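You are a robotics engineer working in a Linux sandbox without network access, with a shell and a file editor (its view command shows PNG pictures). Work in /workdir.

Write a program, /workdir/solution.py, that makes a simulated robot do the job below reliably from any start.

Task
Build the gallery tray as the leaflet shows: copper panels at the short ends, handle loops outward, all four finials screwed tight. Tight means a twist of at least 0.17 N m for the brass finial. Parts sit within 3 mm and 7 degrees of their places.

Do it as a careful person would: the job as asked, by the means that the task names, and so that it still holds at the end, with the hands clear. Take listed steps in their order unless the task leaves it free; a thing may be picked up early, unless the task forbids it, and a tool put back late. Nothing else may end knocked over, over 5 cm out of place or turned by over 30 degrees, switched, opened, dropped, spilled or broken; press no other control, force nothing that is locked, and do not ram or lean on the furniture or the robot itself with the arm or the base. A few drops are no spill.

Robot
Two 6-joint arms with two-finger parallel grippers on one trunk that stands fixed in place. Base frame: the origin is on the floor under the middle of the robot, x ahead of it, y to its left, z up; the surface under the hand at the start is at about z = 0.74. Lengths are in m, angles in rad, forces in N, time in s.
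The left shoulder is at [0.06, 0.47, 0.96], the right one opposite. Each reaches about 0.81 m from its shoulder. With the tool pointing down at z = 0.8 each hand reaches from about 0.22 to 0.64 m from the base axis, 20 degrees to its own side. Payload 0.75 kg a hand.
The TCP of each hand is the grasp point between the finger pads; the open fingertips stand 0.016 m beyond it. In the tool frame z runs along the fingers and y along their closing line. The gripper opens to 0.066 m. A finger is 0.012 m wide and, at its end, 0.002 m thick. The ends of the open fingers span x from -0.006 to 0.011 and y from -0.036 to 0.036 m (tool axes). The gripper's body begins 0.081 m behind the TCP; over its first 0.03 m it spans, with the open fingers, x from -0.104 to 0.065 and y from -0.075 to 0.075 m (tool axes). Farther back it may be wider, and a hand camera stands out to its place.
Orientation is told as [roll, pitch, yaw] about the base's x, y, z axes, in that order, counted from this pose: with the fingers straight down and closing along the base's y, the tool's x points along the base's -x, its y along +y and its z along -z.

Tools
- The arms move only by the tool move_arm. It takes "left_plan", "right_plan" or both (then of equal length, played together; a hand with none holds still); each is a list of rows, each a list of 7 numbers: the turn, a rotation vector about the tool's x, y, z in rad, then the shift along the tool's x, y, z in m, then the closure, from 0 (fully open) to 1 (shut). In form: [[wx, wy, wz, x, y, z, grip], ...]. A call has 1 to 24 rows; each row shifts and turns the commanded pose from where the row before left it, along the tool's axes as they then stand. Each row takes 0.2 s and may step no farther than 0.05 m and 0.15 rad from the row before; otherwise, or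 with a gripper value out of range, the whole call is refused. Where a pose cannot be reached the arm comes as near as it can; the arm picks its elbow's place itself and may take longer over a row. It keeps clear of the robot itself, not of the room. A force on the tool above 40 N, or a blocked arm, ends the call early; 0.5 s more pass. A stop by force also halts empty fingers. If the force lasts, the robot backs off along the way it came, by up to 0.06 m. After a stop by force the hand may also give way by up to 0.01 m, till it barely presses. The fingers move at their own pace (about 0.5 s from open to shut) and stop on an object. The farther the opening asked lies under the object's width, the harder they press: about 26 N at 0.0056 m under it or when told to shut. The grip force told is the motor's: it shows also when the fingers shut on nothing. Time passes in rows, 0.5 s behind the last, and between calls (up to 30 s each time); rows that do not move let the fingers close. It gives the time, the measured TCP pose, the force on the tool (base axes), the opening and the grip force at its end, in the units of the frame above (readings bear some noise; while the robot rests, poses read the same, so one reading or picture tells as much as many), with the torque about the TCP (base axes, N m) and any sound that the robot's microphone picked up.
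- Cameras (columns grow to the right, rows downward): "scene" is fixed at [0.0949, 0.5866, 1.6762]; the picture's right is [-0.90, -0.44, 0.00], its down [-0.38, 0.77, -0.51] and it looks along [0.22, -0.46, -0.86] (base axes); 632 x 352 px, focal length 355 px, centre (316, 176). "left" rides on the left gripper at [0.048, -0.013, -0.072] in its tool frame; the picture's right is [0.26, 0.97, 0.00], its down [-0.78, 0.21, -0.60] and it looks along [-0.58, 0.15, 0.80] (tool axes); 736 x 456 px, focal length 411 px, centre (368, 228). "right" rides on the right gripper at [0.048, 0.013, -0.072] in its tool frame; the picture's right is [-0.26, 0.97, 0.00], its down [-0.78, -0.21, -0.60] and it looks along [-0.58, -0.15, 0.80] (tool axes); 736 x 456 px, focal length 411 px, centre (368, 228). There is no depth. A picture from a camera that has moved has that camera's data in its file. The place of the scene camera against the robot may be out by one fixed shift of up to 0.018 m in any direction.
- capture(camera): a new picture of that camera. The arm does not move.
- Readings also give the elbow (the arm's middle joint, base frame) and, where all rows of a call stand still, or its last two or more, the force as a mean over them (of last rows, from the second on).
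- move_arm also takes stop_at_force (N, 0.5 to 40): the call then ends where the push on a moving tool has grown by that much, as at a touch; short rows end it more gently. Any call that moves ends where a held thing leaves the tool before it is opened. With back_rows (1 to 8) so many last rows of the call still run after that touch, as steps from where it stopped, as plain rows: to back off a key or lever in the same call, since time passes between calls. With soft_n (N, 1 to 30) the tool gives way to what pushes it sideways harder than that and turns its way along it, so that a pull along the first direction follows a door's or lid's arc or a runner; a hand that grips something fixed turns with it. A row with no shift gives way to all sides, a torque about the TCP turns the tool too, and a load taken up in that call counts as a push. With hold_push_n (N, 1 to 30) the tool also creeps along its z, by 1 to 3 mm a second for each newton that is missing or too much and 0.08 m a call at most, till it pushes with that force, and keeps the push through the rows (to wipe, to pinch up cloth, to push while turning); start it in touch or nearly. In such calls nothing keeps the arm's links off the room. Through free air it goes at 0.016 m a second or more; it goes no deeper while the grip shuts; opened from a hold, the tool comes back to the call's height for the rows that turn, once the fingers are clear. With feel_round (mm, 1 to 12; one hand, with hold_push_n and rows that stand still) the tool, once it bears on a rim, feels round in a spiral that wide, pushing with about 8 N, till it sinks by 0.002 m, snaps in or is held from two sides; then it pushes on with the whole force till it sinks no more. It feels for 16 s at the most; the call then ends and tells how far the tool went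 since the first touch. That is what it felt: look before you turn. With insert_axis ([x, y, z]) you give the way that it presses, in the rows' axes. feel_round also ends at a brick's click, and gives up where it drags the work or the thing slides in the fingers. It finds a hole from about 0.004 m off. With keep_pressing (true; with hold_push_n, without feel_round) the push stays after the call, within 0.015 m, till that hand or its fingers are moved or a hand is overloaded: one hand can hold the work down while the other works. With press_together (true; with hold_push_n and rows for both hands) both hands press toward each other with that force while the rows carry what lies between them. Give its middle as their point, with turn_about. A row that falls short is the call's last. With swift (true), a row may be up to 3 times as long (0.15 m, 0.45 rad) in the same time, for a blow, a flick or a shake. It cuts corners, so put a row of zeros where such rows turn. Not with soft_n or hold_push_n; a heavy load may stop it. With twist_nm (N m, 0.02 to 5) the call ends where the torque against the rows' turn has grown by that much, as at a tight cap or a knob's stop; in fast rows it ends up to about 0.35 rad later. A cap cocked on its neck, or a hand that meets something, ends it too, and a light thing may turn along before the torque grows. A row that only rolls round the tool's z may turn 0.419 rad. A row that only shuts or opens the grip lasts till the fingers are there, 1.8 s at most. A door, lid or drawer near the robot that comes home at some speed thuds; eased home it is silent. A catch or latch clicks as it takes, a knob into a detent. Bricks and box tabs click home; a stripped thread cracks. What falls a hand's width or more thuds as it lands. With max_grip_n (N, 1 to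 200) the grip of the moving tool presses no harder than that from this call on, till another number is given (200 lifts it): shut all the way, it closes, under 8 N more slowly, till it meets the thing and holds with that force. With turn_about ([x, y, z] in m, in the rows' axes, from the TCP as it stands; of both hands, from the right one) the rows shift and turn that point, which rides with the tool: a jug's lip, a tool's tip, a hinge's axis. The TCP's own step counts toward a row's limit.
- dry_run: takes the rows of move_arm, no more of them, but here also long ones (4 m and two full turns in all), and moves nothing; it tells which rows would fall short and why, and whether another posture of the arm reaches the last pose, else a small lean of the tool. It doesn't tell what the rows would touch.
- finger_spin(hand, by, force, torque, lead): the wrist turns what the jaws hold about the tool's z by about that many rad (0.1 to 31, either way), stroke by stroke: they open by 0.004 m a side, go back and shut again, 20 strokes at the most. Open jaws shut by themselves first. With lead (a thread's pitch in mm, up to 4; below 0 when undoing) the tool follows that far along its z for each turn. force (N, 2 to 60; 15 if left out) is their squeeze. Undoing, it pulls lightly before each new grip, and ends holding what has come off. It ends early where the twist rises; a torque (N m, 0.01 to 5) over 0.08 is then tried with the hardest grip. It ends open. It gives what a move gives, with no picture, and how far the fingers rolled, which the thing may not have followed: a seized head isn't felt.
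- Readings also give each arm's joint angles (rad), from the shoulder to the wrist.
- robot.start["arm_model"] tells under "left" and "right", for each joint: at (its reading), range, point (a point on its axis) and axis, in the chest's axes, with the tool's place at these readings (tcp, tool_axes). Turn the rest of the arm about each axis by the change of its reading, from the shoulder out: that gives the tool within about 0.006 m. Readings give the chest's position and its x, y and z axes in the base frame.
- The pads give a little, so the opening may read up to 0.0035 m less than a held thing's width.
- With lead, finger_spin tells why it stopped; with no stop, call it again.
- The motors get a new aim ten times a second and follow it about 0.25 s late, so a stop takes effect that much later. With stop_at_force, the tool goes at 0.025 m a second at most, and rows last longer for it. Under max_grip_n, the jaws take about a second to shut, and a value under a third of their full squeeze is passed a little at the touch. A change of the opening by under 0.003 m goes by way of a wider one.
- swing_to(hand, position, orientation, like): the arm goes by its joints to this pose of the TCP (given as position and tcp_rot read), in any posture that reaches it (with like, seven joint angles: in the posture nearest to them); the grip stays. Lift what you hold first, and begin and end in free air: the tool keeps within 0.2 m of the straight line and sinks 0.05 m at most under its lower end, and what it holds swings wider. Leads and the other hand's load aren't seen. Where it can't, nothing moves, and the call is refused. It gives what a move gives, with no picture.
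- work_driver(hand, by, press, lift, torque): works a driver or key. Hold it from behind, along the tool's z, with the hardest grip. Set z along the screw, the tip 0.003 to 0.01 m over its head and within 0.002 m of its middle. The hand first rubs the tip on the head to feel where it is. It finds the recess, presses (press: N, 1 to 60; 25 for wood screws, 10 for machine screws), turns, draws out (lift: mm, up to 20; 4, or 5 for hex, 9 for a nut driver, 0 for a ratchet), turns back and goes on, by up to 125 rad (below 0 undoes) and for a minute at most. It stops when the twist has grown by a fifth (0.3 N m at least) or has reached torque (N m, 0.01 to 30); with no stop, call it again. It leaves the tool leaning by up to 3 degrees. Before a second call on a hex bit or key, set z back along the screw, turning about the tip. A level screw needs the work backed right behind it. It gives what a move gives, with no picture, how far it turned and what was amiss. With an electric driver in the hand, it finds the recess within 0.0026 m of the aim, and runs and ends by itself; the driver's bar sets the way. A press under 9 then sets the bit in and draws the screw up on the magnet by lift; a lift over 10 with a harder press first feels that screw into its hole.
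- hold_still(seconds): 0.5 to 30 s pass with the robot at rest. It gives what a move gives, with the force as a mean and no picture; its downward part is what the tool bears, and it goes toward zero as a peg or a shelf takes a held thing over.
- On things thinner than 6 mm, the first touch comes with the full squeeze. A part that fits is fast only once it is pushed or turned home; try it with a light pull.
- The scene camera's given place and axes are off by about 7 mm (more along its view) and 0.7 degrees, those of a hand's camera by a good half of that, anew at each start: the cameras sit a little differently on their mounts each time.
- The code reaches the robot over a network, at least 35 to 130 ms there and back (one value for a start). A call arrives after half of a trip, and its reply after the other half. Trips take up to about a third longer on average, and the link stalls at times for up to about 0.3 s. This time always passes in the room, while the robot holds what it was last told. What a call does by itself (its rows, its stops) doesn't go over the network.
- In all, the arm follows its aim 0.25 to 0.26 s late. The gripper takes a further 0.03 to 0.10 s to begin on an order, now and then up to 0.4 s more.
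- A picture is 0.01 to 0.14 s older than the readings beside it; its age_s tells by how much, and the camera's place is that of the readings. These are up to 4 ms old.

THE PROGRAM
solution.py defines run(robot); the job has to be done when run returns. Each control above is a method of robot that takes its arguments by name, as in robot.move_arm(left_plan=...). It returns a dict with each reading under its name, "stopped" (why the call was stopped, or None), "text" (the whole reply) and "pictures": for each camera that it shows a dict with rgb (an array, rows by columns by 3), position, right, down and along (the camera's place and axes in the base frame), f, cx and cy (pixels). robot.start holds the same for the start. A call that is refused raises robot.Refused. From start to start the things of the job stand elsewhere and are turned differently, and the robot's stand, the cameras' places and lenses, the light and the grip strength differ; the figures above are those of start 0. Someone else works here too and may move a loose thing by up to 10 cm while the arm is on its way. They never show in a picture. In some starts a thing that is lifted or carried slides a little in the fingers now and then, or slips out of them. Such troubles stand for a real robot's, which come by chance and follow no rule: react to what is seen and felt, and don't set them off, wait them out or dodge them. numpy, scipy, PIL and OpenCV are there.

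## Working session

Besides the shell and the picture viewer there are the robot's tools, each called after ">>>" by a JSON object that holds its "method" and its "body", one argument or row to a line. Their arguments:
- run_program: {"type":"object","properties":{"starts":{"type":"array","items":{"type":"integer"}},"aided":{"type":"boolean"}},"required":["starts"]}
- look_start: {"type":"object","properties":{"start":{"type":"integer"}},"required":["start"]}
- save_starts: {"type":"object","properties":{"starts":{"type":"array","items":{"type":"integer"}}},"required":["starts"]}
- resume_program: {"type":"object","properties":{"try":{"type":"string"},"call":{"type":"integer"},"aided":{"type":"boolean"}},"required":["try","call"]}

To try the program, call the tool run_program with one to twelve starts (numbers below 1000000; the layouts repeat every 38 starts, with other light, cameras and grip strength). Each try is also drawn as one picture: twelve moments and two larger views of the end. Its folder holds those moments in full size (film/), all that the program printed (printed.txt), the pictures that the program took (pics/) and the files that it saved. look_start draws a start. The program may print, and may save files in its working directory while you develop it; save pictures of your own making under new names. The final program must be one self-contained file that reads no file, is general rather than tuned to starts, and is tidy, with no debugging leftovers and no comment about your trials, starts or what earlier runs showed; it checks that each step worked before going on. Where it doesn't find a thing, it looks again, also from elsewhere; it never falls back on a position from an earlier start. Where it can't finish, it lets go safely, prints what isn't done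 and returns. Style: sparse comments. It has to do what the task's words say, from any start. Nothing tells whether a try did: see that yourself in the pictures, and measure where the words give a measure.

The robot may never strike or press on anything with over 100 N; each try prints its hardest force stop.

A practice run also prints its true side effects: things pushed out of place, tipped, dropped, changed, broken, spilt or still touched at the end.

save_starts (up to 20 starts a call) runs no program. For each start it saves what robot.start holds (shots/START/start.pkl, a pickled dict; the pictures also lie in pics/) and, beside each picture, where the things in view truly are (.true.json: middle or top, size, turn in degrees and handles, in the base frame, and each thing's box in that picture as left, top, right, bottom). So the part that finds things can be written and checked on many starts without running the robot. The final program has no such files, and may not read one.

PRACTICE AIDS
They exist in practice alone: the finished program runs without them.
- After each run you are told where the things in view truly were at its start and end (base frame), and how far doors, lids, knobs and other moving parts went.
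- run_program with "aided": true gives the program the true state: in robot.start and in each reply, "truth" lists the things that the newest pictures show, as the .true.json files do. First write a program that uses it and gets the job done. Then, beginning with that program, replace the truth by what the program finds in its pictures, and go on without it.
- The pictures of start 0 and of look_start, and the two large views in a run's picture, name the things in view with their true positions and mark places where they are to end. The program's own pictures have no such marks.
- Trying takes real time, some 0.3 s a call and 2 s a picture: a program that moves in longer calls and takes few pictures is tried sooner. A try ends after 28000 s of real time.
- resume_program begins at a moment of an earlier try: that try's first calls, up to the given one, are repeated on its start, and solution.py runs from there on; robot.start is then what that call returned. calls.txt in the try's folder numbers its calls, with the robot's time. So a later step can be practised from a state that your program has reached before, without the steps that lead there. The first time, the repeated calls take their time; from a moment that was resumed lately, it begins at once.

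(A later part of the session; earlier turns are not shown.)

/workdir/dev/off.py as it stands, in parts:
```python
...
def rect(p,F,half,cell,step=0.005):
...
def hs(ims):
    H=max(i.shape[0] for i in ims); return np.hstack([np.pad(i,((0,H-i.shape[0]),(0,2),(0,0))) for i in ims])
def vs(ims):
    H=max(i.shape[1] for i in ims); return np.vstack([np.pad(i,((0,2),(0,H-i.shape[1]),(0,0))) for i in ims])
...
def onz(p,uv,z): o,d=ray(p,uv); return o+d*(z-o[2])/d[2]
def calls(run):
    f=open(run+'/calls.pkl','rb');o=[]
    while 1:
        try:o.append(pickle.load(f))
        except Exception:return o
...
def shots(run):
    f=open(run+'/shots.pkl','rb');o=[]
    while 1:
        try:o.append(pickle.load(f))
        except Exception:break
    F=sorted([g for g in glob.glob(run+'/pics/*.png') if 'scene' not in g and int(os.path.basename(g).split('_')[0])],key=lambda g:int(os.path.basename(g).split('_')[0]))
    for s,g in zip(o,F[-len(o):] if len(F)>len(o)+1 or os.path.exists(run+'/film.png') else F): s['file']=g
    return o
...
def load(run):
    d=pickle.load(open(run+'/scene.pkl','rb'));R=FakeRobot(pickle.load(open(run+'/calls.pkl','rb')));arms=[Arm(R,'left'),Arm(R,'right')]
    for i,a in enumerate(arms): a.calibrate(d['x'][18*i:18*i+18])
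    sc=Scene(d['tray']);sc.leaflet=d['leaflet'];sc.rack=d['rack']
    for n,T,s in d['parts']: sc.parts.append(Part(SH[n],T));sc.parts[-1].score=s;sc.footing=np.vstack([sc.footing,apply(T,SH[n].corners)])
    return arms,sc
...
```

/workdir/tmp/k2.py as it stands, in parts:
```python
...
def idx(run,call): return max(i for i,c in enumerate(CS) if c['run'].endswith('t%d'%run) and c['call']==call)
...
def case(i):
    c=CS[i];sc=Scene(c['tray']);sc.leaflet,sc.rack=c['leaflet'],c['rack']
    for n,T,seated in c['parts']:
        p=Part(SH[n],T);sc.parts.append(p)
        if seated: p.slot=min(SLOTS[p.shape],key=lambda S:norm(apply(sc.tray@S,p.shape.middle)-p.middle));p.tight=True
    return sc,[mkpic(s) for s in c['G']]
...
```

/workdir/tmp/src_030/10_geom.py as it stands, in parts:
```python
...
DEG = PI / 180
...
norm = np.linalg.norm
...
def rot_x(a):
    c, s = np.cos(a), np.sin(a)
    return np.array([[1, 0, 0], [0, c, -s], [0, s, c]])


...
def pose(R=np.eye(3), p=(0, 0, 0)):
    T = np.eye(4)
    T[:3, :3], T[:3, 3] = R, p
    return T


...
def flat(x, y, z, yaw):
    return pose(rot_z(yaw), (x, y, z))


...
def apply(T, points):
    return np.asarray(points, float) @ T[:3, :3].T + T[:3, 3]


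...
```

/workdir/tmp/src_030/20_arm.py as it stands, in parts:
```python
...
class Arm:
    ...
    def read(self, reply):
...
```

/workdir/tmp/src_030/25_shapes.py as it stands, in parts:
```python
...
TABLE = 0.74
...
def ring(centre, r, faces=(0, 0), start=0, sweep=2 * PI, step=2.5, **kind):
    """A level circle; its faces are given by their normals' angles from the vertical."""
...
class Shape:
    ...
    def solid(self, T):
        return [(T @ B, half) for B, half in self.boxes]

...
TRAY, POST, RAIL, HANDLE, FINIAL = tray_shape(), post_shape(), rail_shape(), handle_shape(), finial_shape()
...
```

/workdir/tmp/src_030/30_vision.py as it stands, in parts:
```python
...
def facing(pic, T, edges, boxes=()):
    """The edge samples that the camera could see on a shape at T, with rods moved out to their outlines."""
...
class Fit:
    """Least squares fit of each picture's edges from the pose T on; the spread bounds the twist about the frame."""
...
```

```bash
cd /workdir && cat dev/off.py; cat tmp/k1.py; cat tmp/k3.py; ls runs/030_start1199 | head -20; ls runs/030_start1199/pics | sed -n 370,390p
```

```text
import pickle,sys,glob,os
exec(''.join(open(f).read() for f in sorted(glob.glob('/workdir/src/*.py'))))
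np.set_printoptions(precision=2, suppress=True, linewidth=200)
def wrap(a,period=2*PI): return (a+period/2)%period-period/2
class FakeArm:
    def __init__(s,name): s.name=name; s.side=1 if name=='left' else -1
    def true_pose(s,q): return s.tcp
    lens=410.9,np.array([367.5,227.5]),np.array([736,456])
CASTS={}
def mkpic(s):
    a=FakeArm(s['h']);a.q=s['q'];a.gap=s['gap'];a.tcp=s['tcp'];a.eye=inv(s['tcp'])@s['camera'];a.casts=CASTS.setdefault((s.get('file','').split('/pics')[0],s['h']),[])
    p=Picture(dict(rgb=cv2.imdecode(s['png'],1) if 'png' in s else cv2.imread(s['file'])[:,:,::-1].copy(),f=410.9,cx=368,cy=228),a);p.tag=s['tag'];p.truth=s.get('truth');return p
def rect(p,F,half,cell,step=0.005):
    im=np.ascontiguousarray(p.from_above(p.rgb,F,half,cell)[:,:,::-1]); o=im.copy()
    for ax in (0,1):
        n=int(half[ax]/step)
        for k in range(-n,n+1):
            c=int(round((k*step+half[ax])/cell))
            if ax==0: cv2.line(o,(c,0),(c,9999),(0,0,255),1); cv2.putText(im,'%g'%round(k*step*1e3,1),(c+1,10),0,.35,(255,255,0),1);cv2.putText(o,'%g'%round(k*step*1e3,1),(c+1,10),0,.35,(255,255,0),1)
            else: cv2.line(o,(0,c),(9999,c),(0,0,255),1); cv2.putText(im,'%g'%round(k*step*1e3,1),(0,c-1),0,.35,(255,255,0),1);cv2.putText(o,'%g'%round(k*step*1e3,1),(0,c-1),0,.35,(255,255,0),1)
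    return cv2.addWeighted(im,.7,o,.3,0)
def hs(ims):
    H=max(i.shape[0] for i in ims); return np.hstack([np.pad(i,((0,H-i.shape[0]),(0,2),(0,0))) for i in ims])
def vs(ims):
    H=max(i.shape[1] for i in ims); return np.vstack([np.pad(i,((0,2),(0,H-i.shape[1]),(0,0))) for i in ims])
def ray(p,uv): d=p.camera[:3,:3]@np.r_[(np.array(uv)-p.centre)/p.f,1]; return p.camera[:3,3],d/norm(d)
def tri(obs):
    A=np.zeros((3,3));b=np.zeros(3)
    for p,uv in obs:
        o,d=ray(p,uv);M=np.eye(3)-np.outer(d,d);A+=M;b+=M@o
    X=np.linalg.solve(A,b);return X,[norm(np.cross(X-ray(p,uv)[0],ray(p,uv)[1]))*1e3 for p,uv in obs]
def onz(p,uv,z): o,d=ray(p,uv); return o+d*(z-o[2])/d[2]
def calls(run):
    f=open(run+'/calls.pkl','rb');o=[]
    while 1:
        try:o.append(pickle.load(f))
        except Exception:return o
class FakeRobot:
    def __init__(s,start): s.start=start
def draw(p,T,edges,im=None,col=(0,0,255),sc=1):
    if im is None: im=cv2.resize(np.ascontiguousarray(p.rgb[:,:,::-1]),None,fx=sc,fy=sc,interpolation=cv2.INTER_CUBIC)
    for u in p.project(apply(inv(p.camera)@T,edges[:,:3])):
        if abs(u).max()<3000: cv2.circle(im,tuple(np.round(((u+.5)*sc-.5)*16).astype(int)),14,col,-1,cv2.LINE_AA,4)
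    return im
SH={s.name:s for s in SLOTS}
def shots(run):
    f=open(run+'/shots.pkl','rb');o=[]
    while 1:
        try:o.append(pickle.load(f))
        except Exception:break
    F=sorted([g for g in glob.glob(run+'/pics/*.png') if 'scene' not in g and int(os.path.basename(g).split('_')[0])],key=lambda g:int(os.path.basename(g).split('_')[0]))
    for s,g in zip(o,F[-len(o):] if len(F)>len(o)+1 or os.path.exists(run+'/film.png') else F): s['file']=g
    return o
def log(*a): print(*a)
def load(run):
    d=pickle.load(open(run+'/scene.pkl','rb'));R=FakeRobot(pickle.load(open(run+'/calls.pkl','rb')));arms=[Arm(R,'left'),Arm(R,'right')]
    for i,a in enumerate(arms): a.calibrate(d['x'][18*i:18*i+18])
    sc=Scene(d['tray']);sc.leaflet=d['leaflet'];sc.rack=d['rack']
    for n,T,s in d['parts']: sc.parts.append(Part(SH[n],T));sc.parts[-1].score=s;sc.footing=np.vstack([sc.footing,apply(T,SH[n].corners)])
    return arms,sc
def top(sc,truth=(),k=400):
    im=np.full((int(.7*k),int(1.4*k),3),255,np.uint8);px=lambda P:np.c_[(.7-P[:,1])*k,(.82-P[:,0])*k].astype(np.int32);C=grid(*[(-1000,1000)]*3)
    def bx(b,col): cv2.polylines(im,[cv2.convexHull(px(apply(b[0],C*b[1])))],True,col,1)
    for b in PLATFORM+sc.rack+TRAY.solid(sc.tray): bx(b,(90,90,90))
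    T,h=sc.leaflet;cv2.polylines(im,[px(apply(T,[(-.1,h[1],-.1),(-.1,-h[1],-.1),(-.1,-h[1],.2),(-.1,h[1],.2)]))],True,(200,0,200),1)
    for p in sc.parts:
        for b in p.shape.solid(p.pose): bx(b,{'steel':(255,0,0),'brass':(0,160,200),'copper':(0,0,255),'wood':(0,60,100)}[p.shape.colour])
        cv2.putText(im,'%.1f'%getattr(p,'score',0),tuple(px(p.middle[None])[0]+[5,-3]),0,.3,(0,0,0),1)
    for t in truth: cv2.circle(im,tuple(px(np.array([t['centre']]))[0]),2,(0,200,0),-1)
    return im
def state(run,call=None):
    run='runs/'+run;R=FakeRobot(pickle.load(open(run+'/calls.pkl','rb')));b=Builder(R)
    call=call or max(int(g.split('_')[-1][:-4]) for g in glob.glob(run+'/state_*'))
    d=pickle.load(open('%s/state_%d.pkl'%(run,call),'rb'));sc=b.scene=Scene(d['tray']);sc.leaflet,sc.rack,sc.footing=d['leaflet'],d['rack'],d['footing']
    for i,a in enumerate(b.arms): a.calibrate(d['x'][18*i:18*i+18])
    sc.rack_slots=d.get('rack_slots',[])
    for n,T,k in d['parts']: sc.parts.append(Part(SH[n],T));sc.parts[-1].slot=None if k is None else SLOTS[SH[n]][k]
    return b
exec(open('dev/off.py').read())
import re
TN={'grooved post':'post','brass panel':'brass panel','copper panel':'copper panel','wooden rail':'rail','loop handle':'handle','brass finial':'finial'}
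cases=[]
for run in sorted(glob.glob('runs/02[2378]_*')+glob.glob('runs/029_*')+glob.glob('runs/03*_*')):
    if not os.path.exists(run+'/shots.pkl'): continue
    S=shots(run);L=open(run+'/log.txt').read().split('\n');d=pickle.load(open(run+'/scene.pkl','rb'))
    for n,l in enumerate(L):
        m=re.match(r'\[(\d+) \d+s p(\d+)\] INSPECT \[(.*)\]',l)
        if not m: continue
        k=int(m[2])+1;P=np.array(m[3].split(),float)/1e3;G=S[k:k+3]
        if len(G)<3 or 'file' not in G[2]: continue
        found=[];gone=[]
        for l2 in L[n+1:n+16]:
            m2=re.match(r'\[\d+ \d+s p(\d+)\] +(found|gone) ([a-z ]+?) (?:([\d.]+) [\d.]+ )?\[([^]]*)\]',l2)
            if m2 and int(m2[1])==k+2: (found if m2[2]=='found' else gone).append((m2[3],np.array(m2[5].split(),float)/1e3,m2[4]))
        tray,parts=G[2]['scene'];parts=[p for p in parts if not any(g[0]==p[0] and norm(apply(p[1],SH[p[0]].middle)-g[1])<.002 for g in gone)]
        T={}
        for s in G:
            for t in s['truth'] or []:
                if t['name'] in TN: T.setdefault((TN[t['name']],*np.round(t['centre'],3)),[]).append(1)
        want=[(key[0],np.array(key[1:]),len(v)) for key,v in T.items() if norm((np.array(key[1:])-P)[:2])<.11 and not any(p[0]==key[0] and norm(apply(p[1],SH[p[0]].middle)-key[1:])<.012 for p in parts) and sum(p[0]==key[0] for p in parts)<len(SLOTS[SH[key[0]]])]
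        for s in G: s.pop('truth');s['truth']=None
        cases.append(dict(run=run,call=int(m[1]),k=k,P=P,G=G,tray=tray,parts=parts,leaflet=d['leaflet'],rack=d['rack'],want=want,found=found))
pickle.dump(cases,open('tmp/insp.pkl','wb'))
ok=0
for i,c in enumerate(cases):
    for nm,P,n in c['want']:
        if any(f[0]==nm and norm(f[1]-P)<.008 for f in c['found']): ok+=1
        else: print(i,c['run'][5:].replace('start',''),c['call'],'MISS',nm,(P*1e3).astype(int),'off',int(norm((P-c['P'])[:2])*1e3),'views',n,[(f[0],(f[1]*1e3).astype(int),f[2]) for f in c['found'] if f[0]==nm] or '')
print(len(cases),ok)
exec(open('tmp/k2.py').read())
rows=[]
for a in eval(sys.argv[1]):
    i=idx(*a[:2]);sc,pics=case(i);n,P=targets(i)[a[2] if a[2:] else 0];sh=SH[n];f=sc.best_guess(sh,pics);ims=[]
    if f: print(a,n,'worth %d count %d match %.2f surplus %d seen %.2f'%(f.worth,f.count,f.match,f.surplus,f.seen),apply(f.pose,sh.middle)*1e3,f.pose[2,:3])
    r=130 if sh.half.max()<.03 else 300
    for p in pics:
        h=np.dstack([sc.hint(p,sh)*255]*3).astype(np.uint8);im=np.ascontiguousarray(p.rgb[:,:,::-1])
        if f: h=draw(p,f.pose,facing(p,f.pose,sh.edges,sc.boxes()+sh.solid(f.pose)),h)
        ims+=[cv2.resize(cv2.getRectSubPix(x,(r,r),tuple(p.pixels(P).tolist())),(200,200),interpolation=cv2.INTER_AREA if r>200 else cv2.INTER_CUBIC) for x in (im,h)]
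    rows.append(hs(ims))
cv2.imwrite('tmp/a.png',vs(rows))
calls.pkl
calls.txt
film
film.png
log.txt
pics
printed.txt
scene.pkl
shots.pkl
solution.py
state_106.pkl
state_1094.pkl
state_1219.pkl
state_1301.pkl
state_1312.pkl
state_133.pkl
state_1437.pkl
state_1551.pkl
state_159.pkl
state_185.pkl
1332_left.png
1334_left.json
1334_left.png
1337_right.json
1337_right.png
1339_right.json
1339_right.png
1341_right.json
1341_right.png
1344_left.json
1344_left.png
1346_left.json
1346_left.png
1348_left.json
1348_left.png
1351_right.json
1351_right.png
1354_left.json
1354_left.png
1356_left.json
1356_left.png
```

```bash
cd /workdir && cat tmp/k2.py; cat > tmp/v1.py <<'E'
exec(open('dev/off.py').read())
rows=[]
for run,ks in eval(sys.argv[1]):
    S=shots('runs/'+run)
    rows.append(hs([cv2.resize(cv2.imread(S[k]['file']),None,fx=.62,fy=.62,interpolation=cv2.INTER_AREA) for k in ks]))
cv2.imwrite('tmp/a.png',vs(rows))
E
python3 tmp/v1.py "[('030_start1199',[190,191,192]),('030_start1160',[200,201,202]),('030_start1207',[215,216,217])]"
```

```text
exec(open('dev/off.py').read())
def log(*a): pass
CS=pickle.load(open('tmp/insp.pkl','rb'))
def idx(run,call): return max(i for i,c in enumerate(CS) if c['run'].endswith('t%d'%run) and c['call']==call)
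for run,call,P in ((1157,1026,(.326,-.014,.818)),(1171,941,(.374,.208,.818)),(1160,807,(.413,-.162,.752))): CS[idx(run,call)]['want'].append(('finial',np.array(P),3))
def case(i):
    c=CS[i];sc=Scene(c['tray']);sc.leaflet,sc.rack=c['leaflet'],c['rack']
    for n,T,seated in c['parts']:
        p=Part(SH[n],T);sc.parts.append(p)
        if seated: p.slot=min(SLOTS[p.shape],key=lambda S:norm(apply(sc.tray@S,p.shape.middle)-p.middle));p.tight=True
    return sc,[mkpic(s) for s in c['G']]
def targets(i):
    c=CS[i];t=[(n,P) for n,P,v in c['want'] if v>1]
    return t+[(n,P) for n,P,w in c['found'] if not any(m==n and norm(P-Q)<.015 for m,Q in t)]
def test(i):
    sc,pics=case(i);c=CS[i];T=targets(i);out=[]
    for sh in SLOTS:
        if sc.missing(sh):
            f=sc.best_guess(sh,pics);W=[P for n,P in T if n==sh.name];M=apply(f.pose,sh.middle) if f else np.zeros(3)
            out.append((i,c['run'][-4:],c['call'],sh.name,bool(W),round(f.worth) if f else 0,int(min([norm(M-P) for P in W]+[.999])*1e3),(M*1e3).astype(int).tolist()))
    return out
if __name__=='__main__' and sys.argv[0].endswith('k2.py'):
    from multiprocessing import Pool
    R=[r for o in Pool(2).map(test,eval(sys.argv[1]),1) for r in o]
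    if len(sys.argv)>2: pickle.dump(R,open(sys.argv[2],'wb'))
    for r in R:
        if len(sys.argv)<3 or (r[4] and (r[5]<55 or r[6]>14)) or (not r[4] and r[5]>32): print(*r)
```

View /workdir/tmp/a.png

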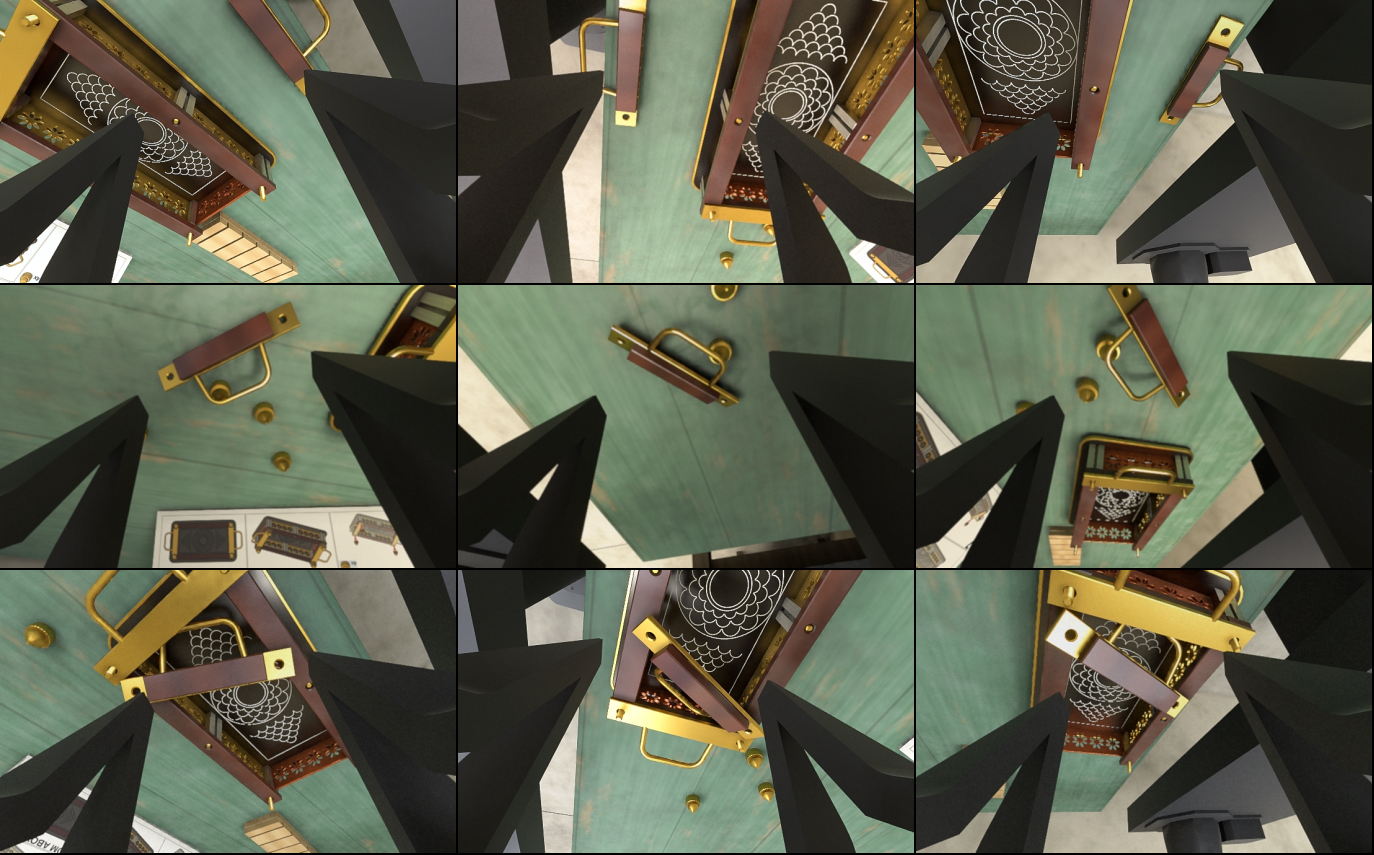

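```bash
cd /workdir && cat src/50_plan.py
```

```text
# ---------------------------------------------------------------- planning

TRAVEL_HEIGHT = TABLE + 0.105
DETOUR = 3.0


@cache
def hand_balls(side, *gaps):
    """Balls that fill the hand at these openings, in the tool frame: centres and radii."""
    finger = [(x, 15.5, z, 12) for x in (-2, 12) for z in (-38, -52, -66)]
    for u, v in itertools.product(np.linspace(0, 1, 10) ** 1.3, np.linspace(0, 1, 5)):
        tip, root = np.array([8 - 9.5 * v, 1, 15.7, 1.1]), np.array([8 - 33 * v, 11.5 + 3 * v, -29 - 11 * v, 9.5])
        finger.append(tip + u * (root - tip))
    body = [(x, y, -87, 16) for x in (-26, -10, 6) for y in np.linspace(-62, 62, 7)]
    body += [(x, 0, -118, 27) for x in (-95, -65, -35)] + [(0, 0, z, 45) for z in (-140, -190)]
    body += [(53, -15 * side, -80, 12), (40, -15 * side, -100, 12)]
    fingers = [(np.array(finger) + [0, gap / 2 / MM, 0, 0]) * [1, s, 1, 1] for s in (1, -1) for gap in gaps]
    balls = np.vstack(fingers + [body]) * MM
    return balls[:, :3], balls[:, 3]


class Grasp:
    """A hold across the y of a frame in the part: at x along it, with the fingertips down to the height tip."""

    def __init__(self, width, spare, tip, x, tilt, frame=np.eye(4), cost=0):
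        c, s = np.cos(tilt * DEG), abs(np.sin(tilt * DEG))
        pads = tool(np.array([x, 0, tip + 5.25 * s + 4 * c]) * MM, 0, tilt * DEG)
        self.pose = frame @ pads @ shift(-0.00325 * min(1, 0.4 + 3 * s), 0, -0.0125)
        self.width, self.opening, self.edgewise = width * MM, (width + 2 * spare) * MM, frame is PANEL_FACE
        self.x, self.tilt, self.cost = x, tilt, cost + (x / 40) ** 2 / 2

    def passes_to(self, other):
        return self.edgewise and not other.edgewise and abs(self.x - other.x) >= 50 and other.x * other.tilt <= 0


def grasps(width, spare, tip, offsets, tilts, **options):
    """Grasps at all these offsets and tilts, and their mirror images."""
    ways = {(s * x, s * tilt) for x in offsets for tilt in tilts for s in (1, -1)}
    return [Grasp(width, spare, tip, x, tilt, **options) for x, tilt in sorted(ways)]


PANEL_FACE, POST_FACE = (pose(rot_x(PI / 2), (0, *shape.half[1:])) for shape in (BRASS, POST))
GRASPS = {POST: grasps(20, 8, 20, [0], (0, 10, 20, 30, 38, 45)),
          BRASS: grasps(3, 9, 19, range(-30, 31, 15), (0, 10, 20, 30, 38, 45)),
          RAIL: grasps(22, 7, 1.5, range(-100, 101, 20), (0, 15, 30, 45)),
          HANDLE: [grasp for yaw in (0, PI) for grasp in
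                   grasps(24, 6, 4, (-15, 0, 15), (0, 10, 20, 30, 40), frame=flat(0, 0, 0, yaw))],
          FINIAL: grasps(23, 7, 3.5, [0], (0, 15, 30, 45, 55))}
# For parts that have toppled or lie in a tight spot.
RARE_GRASPS = {POST: grasps(20, 8, 20, [0], (55, 70, 90)) + grasps(20, 4, 29, (-7, 0, 7), (0, 20, 45, 65, 90), cost=1)
               + grasps(40, 5, 5, [0], (0, 30), frame=POST_FACE, cost=1),
               BRASS: grasps(3, 4, 31, range(-48, 49, 16), (0, 20, 40), cost=1)
               + grasps(39, 5, 0, (-20, -35), (0, 15, 30), frame=PANEL_FACE, cost=1)
               + grasps(39, 7, -6, (-20, -35), (0, 15, 30), frame=PANEL_FACE),
               RAIL: grasps(22, 3, 3, range(-100, 101, 25), (0, 30), cost=1),
               HANDLE: grasps(24, 3, 7, range(-50, 51, 25), (0, 30), cost=1),
               FINIAL: grasps(23, 3, 3.5, [0], (0, 20, 45, 70, 90, 115), cost=1)}
GRASPS[COPPER], RARE_GRASPS[COPPER] = GRASPS[BRASS], RARE_GRASPS[BRASS]


def hover(T, drop=0.02):
    """The pose over T at which a thing that hangs down by drop passes over everything."""
    return shift(z=max(0.02, TRAVEL_HEIGHT + drop - T[2, 3])) @ T


def roofed(points, radii, boxes):
    """Whether a box hangs over some balls, so that they cannot go straight up."""
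    above = [(T, half) for T, half in boxes if T[2, 3] - np.abs(T[2, :3]) @ half > points[:, 2].min() + 0.02]
    return any(clearance(points + z * Z, radii, above) < 0.001 for z in (0.015, 0.03, 0.045, 0.06, 0.07))


def pose_cost(arm, T, gaps, boxes, margin=0):
    """How awkward a pose of the hand is; infinite if it is out of reach or too close to something."""
    if not arm.reaches(T, margin / 2):
        return np.inf
    (centres, radii), q = hand_balls(arm.side, *gaps), arm.motors(T)
    balls, radii = apply(T, centres) + 0.003 * Z, radii + margin  # lifted, as the fingertips may touch down
    room = clearance(balls, radii, boxes)
    if min(room, (balls[:, 2] - radii).min() - TABLE) < 0.002:
        return np.inf
    own = clearance(apply(forward(arm.shoulder, q), centres), radii, PLATFORM)
    if min(own, clearance(balls, radii - 0.01, PLATFORM)) < 0.002 or roofed(balls, radii, boxes):
        return np.inf
    cramped = sum(max(0, 1 - gap / 0.01) ** 2 for gap in (room, own))
    strain = max(0, (arm.stretch(T) - 0.55) / 0.03) ** 2 + max(0, (q[1] - 1.14) / 0.04) ** 2
    failures = sum(apart(T, S) < 0.02 and angle(T, S) < 0.25 for S in arm.setbacks)
    return 3 * cramped + strain + 0.3 * q[3] ** 2 + (q[5] / 3) ** 4 + 0.05 / q[4] ** 2 + 2 * DETOUR * failures


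def free_cost(arm, T, boxes):
    return pose_cost(arm, T, [OPEN], boxes, 0.01)


def edge_risk(T):
    """The cost of setting a part down near the table's rear edge."""
    return 40 * max(0, 0.31 - T[0, 3])


def clear_way(arm, A, B, boxes):
    """Poses from A to B that keep the hand and its load well off the boxes."""
    centres, radii = hand_balls(arm.side, OPEN)
    if arm.part:
        load = apply(arm.hold, np.vstack([arm.part.shape.corners, arm.part.shape.edges[::4, :3]]))
        centres, radii = np.vstack([centres, load]), np.r_[radii, np.zeros(len(load))]
    middle = arm.true_pose((arm.motors(A) + arm.motors(B)) / 2)
    middle[2, 3] = max(A[2, 3], B[2, 3])
    detours = [([], 0, 0), *itertools.product([[middle]], (0, 0.15, 0.3), (0.03, 0.08)),
               *itertools.product([[A], [B], [A, B]], (0.15, 0.3), [0.02])]
    ways = []
    for poses, inward, up in detours:
        vias = [shift(*inward * (arm.shoulder - P[:3, 3])[:2], up) @ P for P in poses]
        if all(map(arm.reaches, vias)):
            way = [P for leg in zip([A, *vias], [*vias, B]) for P in arm.arc(*leg)]
            risk = sum(max(0, 1 - clearance(apply(P, centres), radii, boxes) / 0.02) ** 4 for P in way[:-1])
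            ways.append((risk + 0.003 * len(way), way))
            if risk < 0.003:
                break
    return min(ways, key=first)[1]


def view_of(arms, point, scene, distance=0.28, size=0.02, near=None, avoid=()):
    """An arm and a pose from which its camera looks down on the square round a point; or None.

    The hand is turned like near if that is given, and looks from another side than in the pictures to avoid.
    """
    options, best, boxes = [], (np.inf, None), scene.boxes()
    for arm, turn, tilt, farther in itertools.product(arms, range(-150, 151, 30), range(-30, 41, 10), (0, 0.06)):
        heading = np.arctan2(*(point - arm.shoulder)[1::-1]) if near is None else yaw_of(near) + PI
        T = view_pose(arm, point, distance + farther, heading + turn * DEG, tilt * DEG, row=130)
        alike = sum(max(0, 0.7 - apart(T @ arm.eye, pic.camera) / distance) for pic in avoid)
        options.append((abs(tilt) / 10 + abs(turn) / 40 + 20 * farther + 10 * alike, arm, T))
    for cost, arm, T in sorted(options, key=first):
        if cost < best[0] and T[2, 3] > TRAVEL_HEIGHT + 0.02:
            hidden = View(arm, arm.motors(T)).hidden(point + size * SQUARE, scene.screens())
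            best = min(best, (cost + free_cost(arm, T, boxes) + 12 * hidden.mean(), (arm, T)), key=first)
    return best[1]


def meeting(giver, taker, grasp, boxes):
    """The giver's pose for a hand-over, and the like pose of the panel in which the taker gets it."""
    options = []
    for S, tilt, turn in itertools.product(giver.part.shape.alike, *[range(-45, 46, 15)] * 2):
        T = tool((0.34, 0, 0.92), roll=-giver.side * PI / 4) @ pose(rot_y(tilt * DEG) @ rot_z(turn * DEG))
        P = T @ giver.hold @ S
        if (giver.hold @ S)[0, 0] < 0 and P[2, 2] > 0.3:
            taking = sum(free_cost(taker, P @ shift(z=z) @ grasp.pose, boxes) for z in (0, 0.1)) / 2
            options.append((free_cost(giver, T, boxes) + taking + (tilt ** 2 + turn ** 2) / 2000, T, S))
    cost, T, S = min(options, key=first)
    if cost == np.inf:
        raise Failed("the hands cannot meet")
    return T, S


class Place:
    """A pose for a part, with the cost of each arm and grasp there, and the cost of going on from there."""

    def __init__(self, T, costs, slot=None, onward=0):
        self.pose, self.costs, self.turns, self.slot, self.onward = T, costs.min(2), costs.argmin(2), slot, onward


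Move = namedtuple("Move", "cost part arm grasp turn place slot")
Slide = namedtuple("Slide", "cost part arm touch step")


class Planner:
    """Finds the ways in which some grasps get parts of one shape to their slots."""

    def __init__(self, scene, arms, shape, rare=False):
        self.scene, self.arms, self.shape, self.rare = scene, arms, shape, rare
        self.grasps = GRASPS[shape] + RARE_GRASPS[shape] * rare
        self.swaps = np.array([[DETOUR if a.passes_to(b) else np.inf for b in self.grasps] for a in self.grasps])
        self.no_way = np.full((len(arms), len(self.grasps), len(shape.alike)), np.inf)

    def place(self, T, boxes, slot=None, onward=0):
        shape, costs = self.shape, self.no_way.copy()
        low = shape.heights(T)[0]
        if slot is None and roofed(apply(T, shape.edges[:, :3]), 0, boxes):
            return Place(T, costs)
        for (j, grasp), (k, S) in itertools.product(enumerate(self.grasps), enumerate(shape.alike)):
            H = T @ S @ grasp.pose
            if H[2, 2] > -0.55 or abs(H[2, 1]) > 0.8 or slot is not None and shape is FINIAL and grasp.tilt:
                continue
            tilt = np.arccos(min(1, -H[2, 2])) / DEG
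            cost = grasp.cost + (tilt / 35) ** 2 / 2 + (tilt / 32) ** 4 * (slot is not None and shape is POST)
            for i, arm in enumerate(self.arms):
                if arm.reaches(hover(H, H[2, 3] - low)):
                    costs[i, j, k] = cost + pose_cost(arm, H, (grasp.width, grasp.opening), boxes)
        return Place(T, costs, slot, onward)

    def source(self, part):
        for i, arm in enumerate(self.arms):
            if arm.part is part:
                costs, j = self.no_way.copy(), self.grasps.index(arm.grasp)
                costs[i, j], costs[1 - i, :, 0] = np.inf if arm.grasp.edgewise else 0, self.swaps[j]
                return Place(part.pose, costs)
        return self.place(part.pose, self.scene.boxes(part))

    def move(self, part, source, targets):
        total = source.costs + [target.costs + target.onward for target in targets]
        n, i, j = np.unravel_index(total.argmin(), total.shape)
        target, alike = targets[n], self.shape.alike
        return Move(total.min(), part, self.arms[i], self.grasps[j], alike[source.turns[i, j]],
                    self.scene.anchored(target.pose @ alike[target.turns[i, j]]), target.slot)

    def free_poses(self, part, rest, turns, count):
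        """Poses in which a part can be set down to be taken anew, the handiest for both arms first."""
        scene, shape = self.scene, self.shape
        spots = [(norm(p[:2] - [0.33, 0]) + RANDOM.uniform(0, 0.12), p, turn)
                 for p in grid(range(220, 621, 15), range(-300, 301, 30), [0]) for turn in turns]
        found, boxes = [], scene.boxes(part) + PLATFORM
        for cost, p, turn in sorted(spots, key=first):
            raised = scene.over_tray(p) and shape not in PANELS
            T = flat(*p[:2], TABLE + FLOOR * raised, yaw_of(scene.tray) + turn * DEG) @ rest
            room = clearance(apply(shift(z=0.02 * raised) @ T, shape.edges[::3, :3]), 0, boxes)
            corners = apply(T, shape.corners)
            if room > 0.008 and (scene.over_tray(corners).all() if raised else scene.on_table(corners)):
                found.append((cost - 3 * room, T))
                if len(found) > 5 * count:
                    break
        return [T for _, T in sorted(found, key=first)[:count]]

    def halfway_poses(self, part):
        """Each with what a stop there costs."""
        scene, shape = self.scene, self.shape
        if shape in PANELS:
            grooves = [scene.tray @ S for S in [spot(0, 0, 0, 90)] + scene.open_slots(shape)]
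            on_edge = self.free_poses(part, shift(), range(0, 180, 30), 8) if self.rare else []
            return ([(T, DETOUR) for T in grooves if not scene.neighbours(part, T, 0.01)]
                    + [(T, 2 * DETOUR + edge_risk(T)) for T in on_edge])
        turns = {FINIAL: [0], POST: (0, 30, 60), RAIL: (0, 15, -15), HANDLE: range(0, 360, 30)}[shape]
        poses = self.free_poses(part, shift(), turns, 40)
        if abs(part.pose[2, 2]) < 0.9:
            poses += [T for rest in RESTS[shape][1:2] for T in self.free_poses(part, rest, range(0, 360, 30), 30)]
        return [(T, DETOUR + edge_risk(T)) for T in poses]

    def route(self, part, source, goal):
        """The first move on the best way to the goal, with stops and a hand-over where they help."""
        boxes = self.scene.boxes(part)
        stops = [(self.place(T, boxes, onward=np.inf), cost) for T, cost in self.halfway_poses(part)]
        places = [goal] + [stop for stop, _ in stops]
        for _ in range(3):
            onward = np.min([place.costs + place.onward for place in places], 0)
            for stop, cost in stops:
                stop.onward = cost + (stop.costs + onward).min()
        in_the_air = Place(part.pose, (onward[::-1, None] + self.swaps).min(2, keepdims=True))
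        return self.move(part, source, places + [in_the_air])

    def move_aside(self, part):
        """The move that gets a part out of another's way."""
        scene = self.scene
        stops = [self.place(T, scene.boxes(part), onward=cost + 1.5 * DETOUR) for T, cost in self.halfway_poses(part)
                 if apart(T, part.pose) > 0.08 and scene.seat_of(self.shape, T) is None]
        return self.move(part, self.source(part), stops + [Place(part.pose, self.no_way)])

    def touch_cost(self, arm, T, boxes):
        return pose_cost(arm, T, [0], boxes) if arm.reaches(hover(T)) else np.inf

    def best_draw(self, rail, goal):
        """The slide, with the fingertips in one of its holes, that makes a rail handiest."""
        scene, boxes = self.scene, self.scene.boxes(rail)
        touches = [(arm, hole, tool(rail.middle + rail.pose[:3, 0] * hole + RAIL.half[2] * Z, yaw * DEG, tilt * DEG)
                    @ shift(*-FINGER[0][0])) for arm, hole, yaw, tilt in
                   itertools.product(self.arms, (-0.125, 0, 0.125), range(0, 360, 15), (25, 35, 45))]
        touches = [(arm, hole, T) for arm, hole, T in touches if self.touch_cost(arm, T, boxes) < np.inf]
        outline, best = apply(rail.pose, RAIL.edges[::4, :3]), Slide(np.inf, rail, None, None, None)
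        for step in grid(range(-90, 91, 15), range(-120, 121, 40), [0]):
            if step.any() and scene.on_table(apply(rail.pose, RAIL.corners * 0.7) + step) and all(
                    clearance(outline + u * step, 0, boxes) > 0.013 * u for u in (0.25, 0.5, 0.75, 1)):
                drawn = self.place(shift(*step) @ rail.pose, boxes)
                cost = self.move(rail, drawn, [goal]).cost + DETOUR + 10 * norm(step)
                along, across, _ = step @ rail.pose[:3, :3]
                for arm, hole, T in touches:
                    if cost < best.cost and (not hole or along * np.sign(hole) > 4 * abs(across)):
                        effort = sum(self.touch_cost(arm, P, boxes) for P in (T, shift(*step) @ T))
                        effort += 0.5 * T[:3, 2] @ step / norm(step)
                        touch = inv(rail.pose) @ shift(z=-0.007) @ T
                        best = min(best, Slide(cost + effort, rail, arm, touch, step), key=first)
        return best

    def best_push(self, part):
        """The push with the shut fingertips that best gets a part out of a tight spot."""
        scene, boxes, best = self.scene, self.scene.boxes(part), Slide(np.inf, part, None, None, None)
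        outline = apply(part.pose, self.shape.sharp_edges[:, :3])
        for heading in np.arange(0, 2 * PI, PI / 8) + yaw_of(level_frame(self.shape, part.pose)):
            step, (along, across, up) = rot_z(heading) @ X * 0.04, ((outline - part.middle) @ rot_z(heading)).T
            rear = outline[np.argmin(along + np.abs(across) + 0.3 * np.abs(up))]
            rear = np.r_[rear[:2], min(rear[2], outline[:, 2].max() - 0.002)]
            room = sum(min(0.01, clearance(outline + 0.004 * Z + u * step, 0, boxes + PLATFORM))
                       for u in (0.3, 0.5, 0.8))
            after = self.place(shift(*0.8 * step) @ part.pose, boxes).costs.min()
            cost = min(after, 12) + 400 * (0.03 - room) + 20 * (not scene.on_table([part.middle + step]))
            for arm, turn, tilt, (back, low) in itertools.product(self.arms, range(0, 360, 45), range(-50, 51, 25),
                                                                  ((0.2, -0.0015), (0.3, -0.0015), (0.2, 0.004))):
                if cost < best.cost:
                    T = tool(rear - back * step + low * Z, heading + turn * DEG, tilt * DEG) @ shift(-0.003, 0, -0.0165)
                    effort = self.touch_cost(arm, T, scene.boxes()) + self.touch_cost(arm, shift(*step) @ T, boxes)
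                    effort += 500 * max(0, low) + abs(tilt) / 60 + RANDOM.random()
                    best = min(best, Slide(cost + effort, part, arm, inv(part.pose) @ T, step), key=first)
        return best

    def next_move(self, parts, slots):
        """The best move for one of these parts: straight to a slot if that is easy, or else on the way there."""
        scene = self.scene
        sources = [self.source(part) for part in parts]
        goals = [self.place(scene.tray @ S, scene.boxes() if parts[1:] else scene.boxes(*parts), S) for S in slots]
        moves = [[self.move(part, source, [goal]) for goal in goals] for part, source in zip(parts, sources)]
        pairs = zip(*linear_sum_assignment([[min(move.cost, 100) for move in row] for row in moves]))
        # Panels change hands in open slots, so the hardest goes first; other parts make room for each other.
        for i, j in sorted(pairs, key=lambda pair: moves[pair[0]][pair[1]].cost, reverse=self.shape in PANELS):
            best, part = moves[i][j], parts[i]
            if best.cost > DETOUR and sources[i].costs.min() < np.inf:
                best = self.route(part, sources[i], goals[j])
            if self.shape is RAIL and best.cost > 2 * DETOUR and all(arm.part is None for arm in self.arms):
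                best = min(best, self.best_draw(part, goals[j]), key=first)
            if best.cost < np.inf:
                break
        return best, slots[j]
```

```bash
cd /workdir && export OMP_NUM_THREADS=1; time python3 tmp/k1.py | grep -E '^[0-9]+ 030|^[0-9]+ [0-9]+$' | cut -c1-150 | awk 'NR<=14 || /^[0-9]+ [0-9]+$/'; cat dev/ed.py; cat dev/mock.py | head -60
```

```text
567 030_1160 127 MISS post [571 321 760] off 31 views 3 [('post', array([579, 312, 759]), '128')]
568 030_1160 300 MISS post [358 -39 770] off 31 views 3 [('post', array([362, -45, 770]), '187')]
569 030_1160 409 MISS brass panel [533 184 763] off 40 views 3 [('brass panel', array([540, 176, 762]), '459')]
640 030_1190 172 MISS post [264 417 760] off 11 views 3 [('post', array([272, 419, 759]), '132')]
641 030_1190 219 MISS post [291 236 750] off 64 views 3 [('post', array([300, 238, 750]), '59.5')]
642 030_1190 290 MISS post [336 337 760] off 34 views 3 [('post', array([344, 340, 760]), '146')]
643 030_1190 486 MISS brass panel [409  55 751] off 99 views 3 [('brass panel', array([419,  59, 751]), '144')]
644 030_1190 570 MISS brass panel [439 125 748] off 14 views 3 [('brass panel', array([448, 128, 748]), '347')]
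645 030_1190 635 MISS copper panel [446 141 741] off 34 views 3 [('copper panel', array([455, 145, 741]), '287')]
646 030_1190 661 MISS copper panel [373 172 741] off 85 views 3 [('copper panel', array([383, 175, 741]), '252')]
647 030_1190 799 MISS rail [292 -13 744] off 11 views 3 [('rail', array([302,  -9, 744]), '125')]
649 030_1190 944 MISS handle [ 355 -261  752] off 44 views 3 [('handle', array([ 366, -257,  751]), '94.5')]
679 030_1199 791 MISS handle [222  26 745] off 76 views 1 
737 030_1207 888 MISS handle [332  16 800] off 22 views 3 
756 355
def sub(f,*pairs):
    s=open(f).read()
    for a,b in zip(pairs[::2],pairs[1::2]):
        assert s.count(a)==1,(f,a,s.count(a)); s=s.replace(a,b)
    open(f,'w').write(s)
def cut(f,a,b,new):
    s=open(f).read();i=s.index(a);j=s.index(b,i+1) if b else len(s);open(f,'w').write(s[:i]+new+s[j:])
exec(open('dev/sim.py').read())
IMG=cv2.imread(shots('runs/018_start6')[94]['file'])[:,:,::-1].copy()
class Mock:
    class Refused(Exception): pass
    def __init__(s,b): s.b=b;s.T={a.name:a.reading for a in b.arms};s.g={'left':0,'right':0};s.n=0;s.rows=0;s.pics=0;s.tw=0;s.w=0.02
    def reply(s):
        r={'stopped':None,'text':''}
        for h,T in s.T.items():
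            r.update({h+'_position':T[:3,3],h+'_tcp_rot':Rotation.from_matrix(T[:3,:3]@DOWN).as_euler('xyz'),h+'_finger_gap':max((1-s.g[h])*OPEN,s.w[h] if isinstance(s.w,dict) else s.w),h+'_ft_force':[0,0,0],h+'_torque':-T[:3,2]*.3,h+'_joint angles':[0]*7})
        return r
    def move_arm(s,**k):
        s.n+=1
        for h in s.T:
            for row in k.get(h+'_plan',[]):
                assert norm(row[3:6])<=.05 and (norm(row[:3])<=.15 or norm(row[:2])==0 and abs(row[2])<.419) and len(k[h+'_plan'])<=24,row
                s.T[h]=s.T[h]@twist(np.array(row[:6],float));s.g[h]=row[6];s.rows+=1
        return s.reply()
    def swing_to(s,hand,position,orientation,like): s.n+=1;s.T[hand]=pose(Rotation.from_euler('xyz',orientation).as_matrix()@DOWN,position);return s.reply()
    def capture(s,camera):
        s.pics+=1;a=s.b.arms[camera=='right'];C=shift(*a.camera_bias)@s.T[camera]@a.mount
        return {'pictures':{camera:dict(rgb=IMG,position=C[:3,3],right=C[:3,0],down=C[:3,1],along=C[:3,2])}}
SAG=SAG*0;FRICTION=FRICTION*0;time.sleep=lambda t:None
def save_state(b): pass
def mock(n):
    b=synth(n);R=b.robot=Mock(b);b.busy=b.arms[0];R.w={'left':0,'right':0}
    for a in b.arms: a.robot=R;a.get_in_step(parked(a))
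    b.see_tray=lambda *a:True;b.see_part=lambda *a:True;b.see_load=lambda p:True;b.see_taken_panel=lambda p:None
    return b
_seize=Arm.seize
def seize(a,p,g,T): a.robot.w[a.name]=g.width;_seize(a,p,g,T)
Arm.seize=seize
if __name__=='__main__':
    def log(*a):
        if a[0] in('TROUBLE','PULL'): print(*a)
    def log_move(b,m): print(brief(m),end='; ')
    for n in map(int,sys.argv[1:]):
        b=mock(n);[b.build(s) for s in SLOTS];b.clear_hands();print('\ncalls',b.robot.n,'rows',b.robot.rows,'pics',b.robot.pics,[p.tight for p in b.scene.parts if p.shape is FINIAL])
real	0m3.576s
user	0m2.844s
sys	0m0.325s
```

```bash
cd /workdir && for r in runs/029_* runs/030_*; do grep -v -E 'ease|tray' $r/log.txt | awk '/MOVE.*EDGE/{e=1;next} e==1&&/MOVE/{e=2;next} e==2&&/ gap /{e=3;next} e==3&&/ load /{print;e=0} /TROUBLE/{e=0}' | sed -E 's/ +/ /g'; done | head -40; python3 - <<'E'
import pickle
s=pickle.load(open('/workdir/runs/030_start1199/calls.pkl','rb'))
print(s['arm_model']['left']['range'])
E
cat > tmp/v2.py <<'E'
exec(open('tmp/k2.py').read())
i=idx(1199,791);sc,pics=case(i)
R=pose(rot_x(171.1*DEG),(0,0,0.0147))
p=pics[2]
a,b=[onz(p,uv,TABLE+.006) for uv in ((500,52),(408,190))];print(a,b,norm(a-b))
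m=(a+b)/2
for yaw in (np.arctan2(*(a-b)[1::-1]),np.arctan2(*(b-a)[1::-1])):
    T=flat(*m[:2],TABLE,yaw)@R
    if apply(T,HANDLE.middle)[0]<m[0]: break
E=np.vstack([HANDLE.edges]+[ring((x,0,9),3.6,(180,180),step=1.2) for x in (-62.5,62.5)])
for k in range(2):
    f=Fit({p:facing(p,T,E,HANDLE.solid(T)) for p in pics},T,T,np.array([.03,.01,.03,.003,.003,.001]),radii=(5,4,3,2,1.5));T=f.pose;print(f.count,f.match,T[2,:3],T[:3,3]*1e3)
ims=[]
for p in pics:
    f=Fit({p:facing(p,T,E,HANDLE.solid(T))},T,T,np.array([.01,.01,.01,.001,.001,.001]))
    ims.append(rect(p,f.pose,(0.082,0.022),0.00014))
cv2.imwrite('tmp/a.png',vs(ims))
E
python3 tmp/v2.py
```

```text
[478 776s p124] load 0.352 [ 0. -0. 0. -0.4 0. 2.4]
[646 1021s p162] load 0.479 [ 0. -0. 0. -0.8 0. 3.6]
[486 819s p131] load 0.423 [ 0. 0. -0. 0.4 0. -0.4]
[621 1083s p178] load 0.578 [-0. 0. -0. 2.4 0. 0. ]
[735 1276s p203] load 0.457 [-0. 0. 0. -0.4 -0. -0.4]
[436 714s p119] load 0.627 [-0. -0. 0. 0.4 0. 0.4]
[508 834s p135] load 0.56 [ 0. 0. -0. 0.4 0. -3.6]
[598 971s p155] load 0.488 [ 0. 0. -0. 0.4 0. 0. ]
[579 978s p149] load 0.526 [-0. 0. -0. -1.2 0. 0.4]
[684 1145s p167] load 0.603 [ 0. -0. 0. 1.2 0. 2. ]
[404 664s p111] load 0.34 [ 0. -0. 0. 0. 0. 1.6]
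[576 927s p151] load 0.516 [-0. 0. -0. 1.2 0. 0.8]
[581 951s p160] load 0.298 [ -0. -15. 0. 0.7 0. 3.9]
[499 787s p132] load 0.318 [ 0. 15. 0. -1.9 0. 0.8]
[377 634s p107] load 0.266 [-0. -0. -0. -1.6 0. 3.2]
[451 763s p125] load 0.506 [-0. -0. -0. -0.8 -0. 4.4]
[664 1017s p169] load 0.571 [-0. 0. -0. -0. -0. 2.]
[613 996s p164] load 0.488 [-0. 0. -0. -0.8 0. 4.4]
[548 897s p140] load 0.229 [0. 0. 0. 0. 0. 1.2]
[738 1245s p184] load 1 15 0.349 [ -1.6 107.7 7.2 5. 0.2 1.5] 33.7
[792 1342s p195] load 13 26 0.22 [ -7.3 -50.1 27.8 -5.8 -0.2 -2.5] 8.3
[821 1387s p200] load 14 22 0.19 [-2.8 71.4 5.3 -6.6 -0.2 -1.2] 4.15
[850 1433s p205] load 11 31 0.267 [ 7. 119.9 12.1 -4.6 -0.6 -2.8] 3.31
[879 1478s p210] load 19 24 0.203 [ 0.4 -14.5 4.5 -5.5 0.1 -2.2] 13.1
[908 1523s p215] load 15 20 0.169 [ -5.8 199. -5. -5.7 0.2 -1.1] 4.94
[937 1568s p220] load 12 16 0.13 [ -4.5 105.8 6.6 6.7 0.4 4.3] 4.46
[966 1613s p225] load 15 12 0.122 [-3.6 0.5 -0.8 -0.2 0.1 -0.2] 9.36
[995 1659s p230] load 0.43 [-0. 30. -0. 2.2 0. 1. ]
[1172 1952s p268] load 0.373 [-0. -0. -0. 0. -0. 1.2]
[469 748s p126] load 0.325 [ 0. 15. 0. -0.3 0. 0.1]
[431 711s p117] load 0.337 [-0. 0. 0. -2. 0. 4.]
[555 830s p142] load 0.38 [-0. 0. 0. 0.8 0. 1.2]
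[587 938s p153] load 0.525 [ 0. 0. -0. -2. 0. 2.8]
[665 1076s p169] load 0.484 [-0. -0. 0. 0. 0. 2.]
[540 904s p136] load 0.532 [ 0. -0. 0. 0. 0. 0.4]
[604 1012s p150] load 0.248 [ 0. -60. -0. 2.4 -0. -0. ]
[764 1270s p181] load 0.386 [-0. -0. 0. -0.4 0. 2.4]
[500 810s p137] load 0.266 [ 0. -60. 0. 0.6 0. 5.3]
[496 779s p131] load 0.242 [-0. -0. -0. 2.8 0. -0.8]
[570 894s p148] load 0.38 [-0. -0. 0. 1.6 0. 0.8]
[[-3.05433, 3.05433], [-1.81514, 1.22173], [0.0, 0.0], [0.03491, 3.10669], [-3.05433, 3.05433], [-1.8326, 2.19911], [-3.05433, 3.05433]]
[ 0.24 -0.04  0.75] [0.24 0.09 0.75] 0.12585823126041543
236 0.5770171149144254 [ 0.    0.11 -0.99] [239.73  27.3  754.61]
260 0.6718346253229974 [ 0.    0.08 -1.  ] [239.43  27.27 754.46]
```

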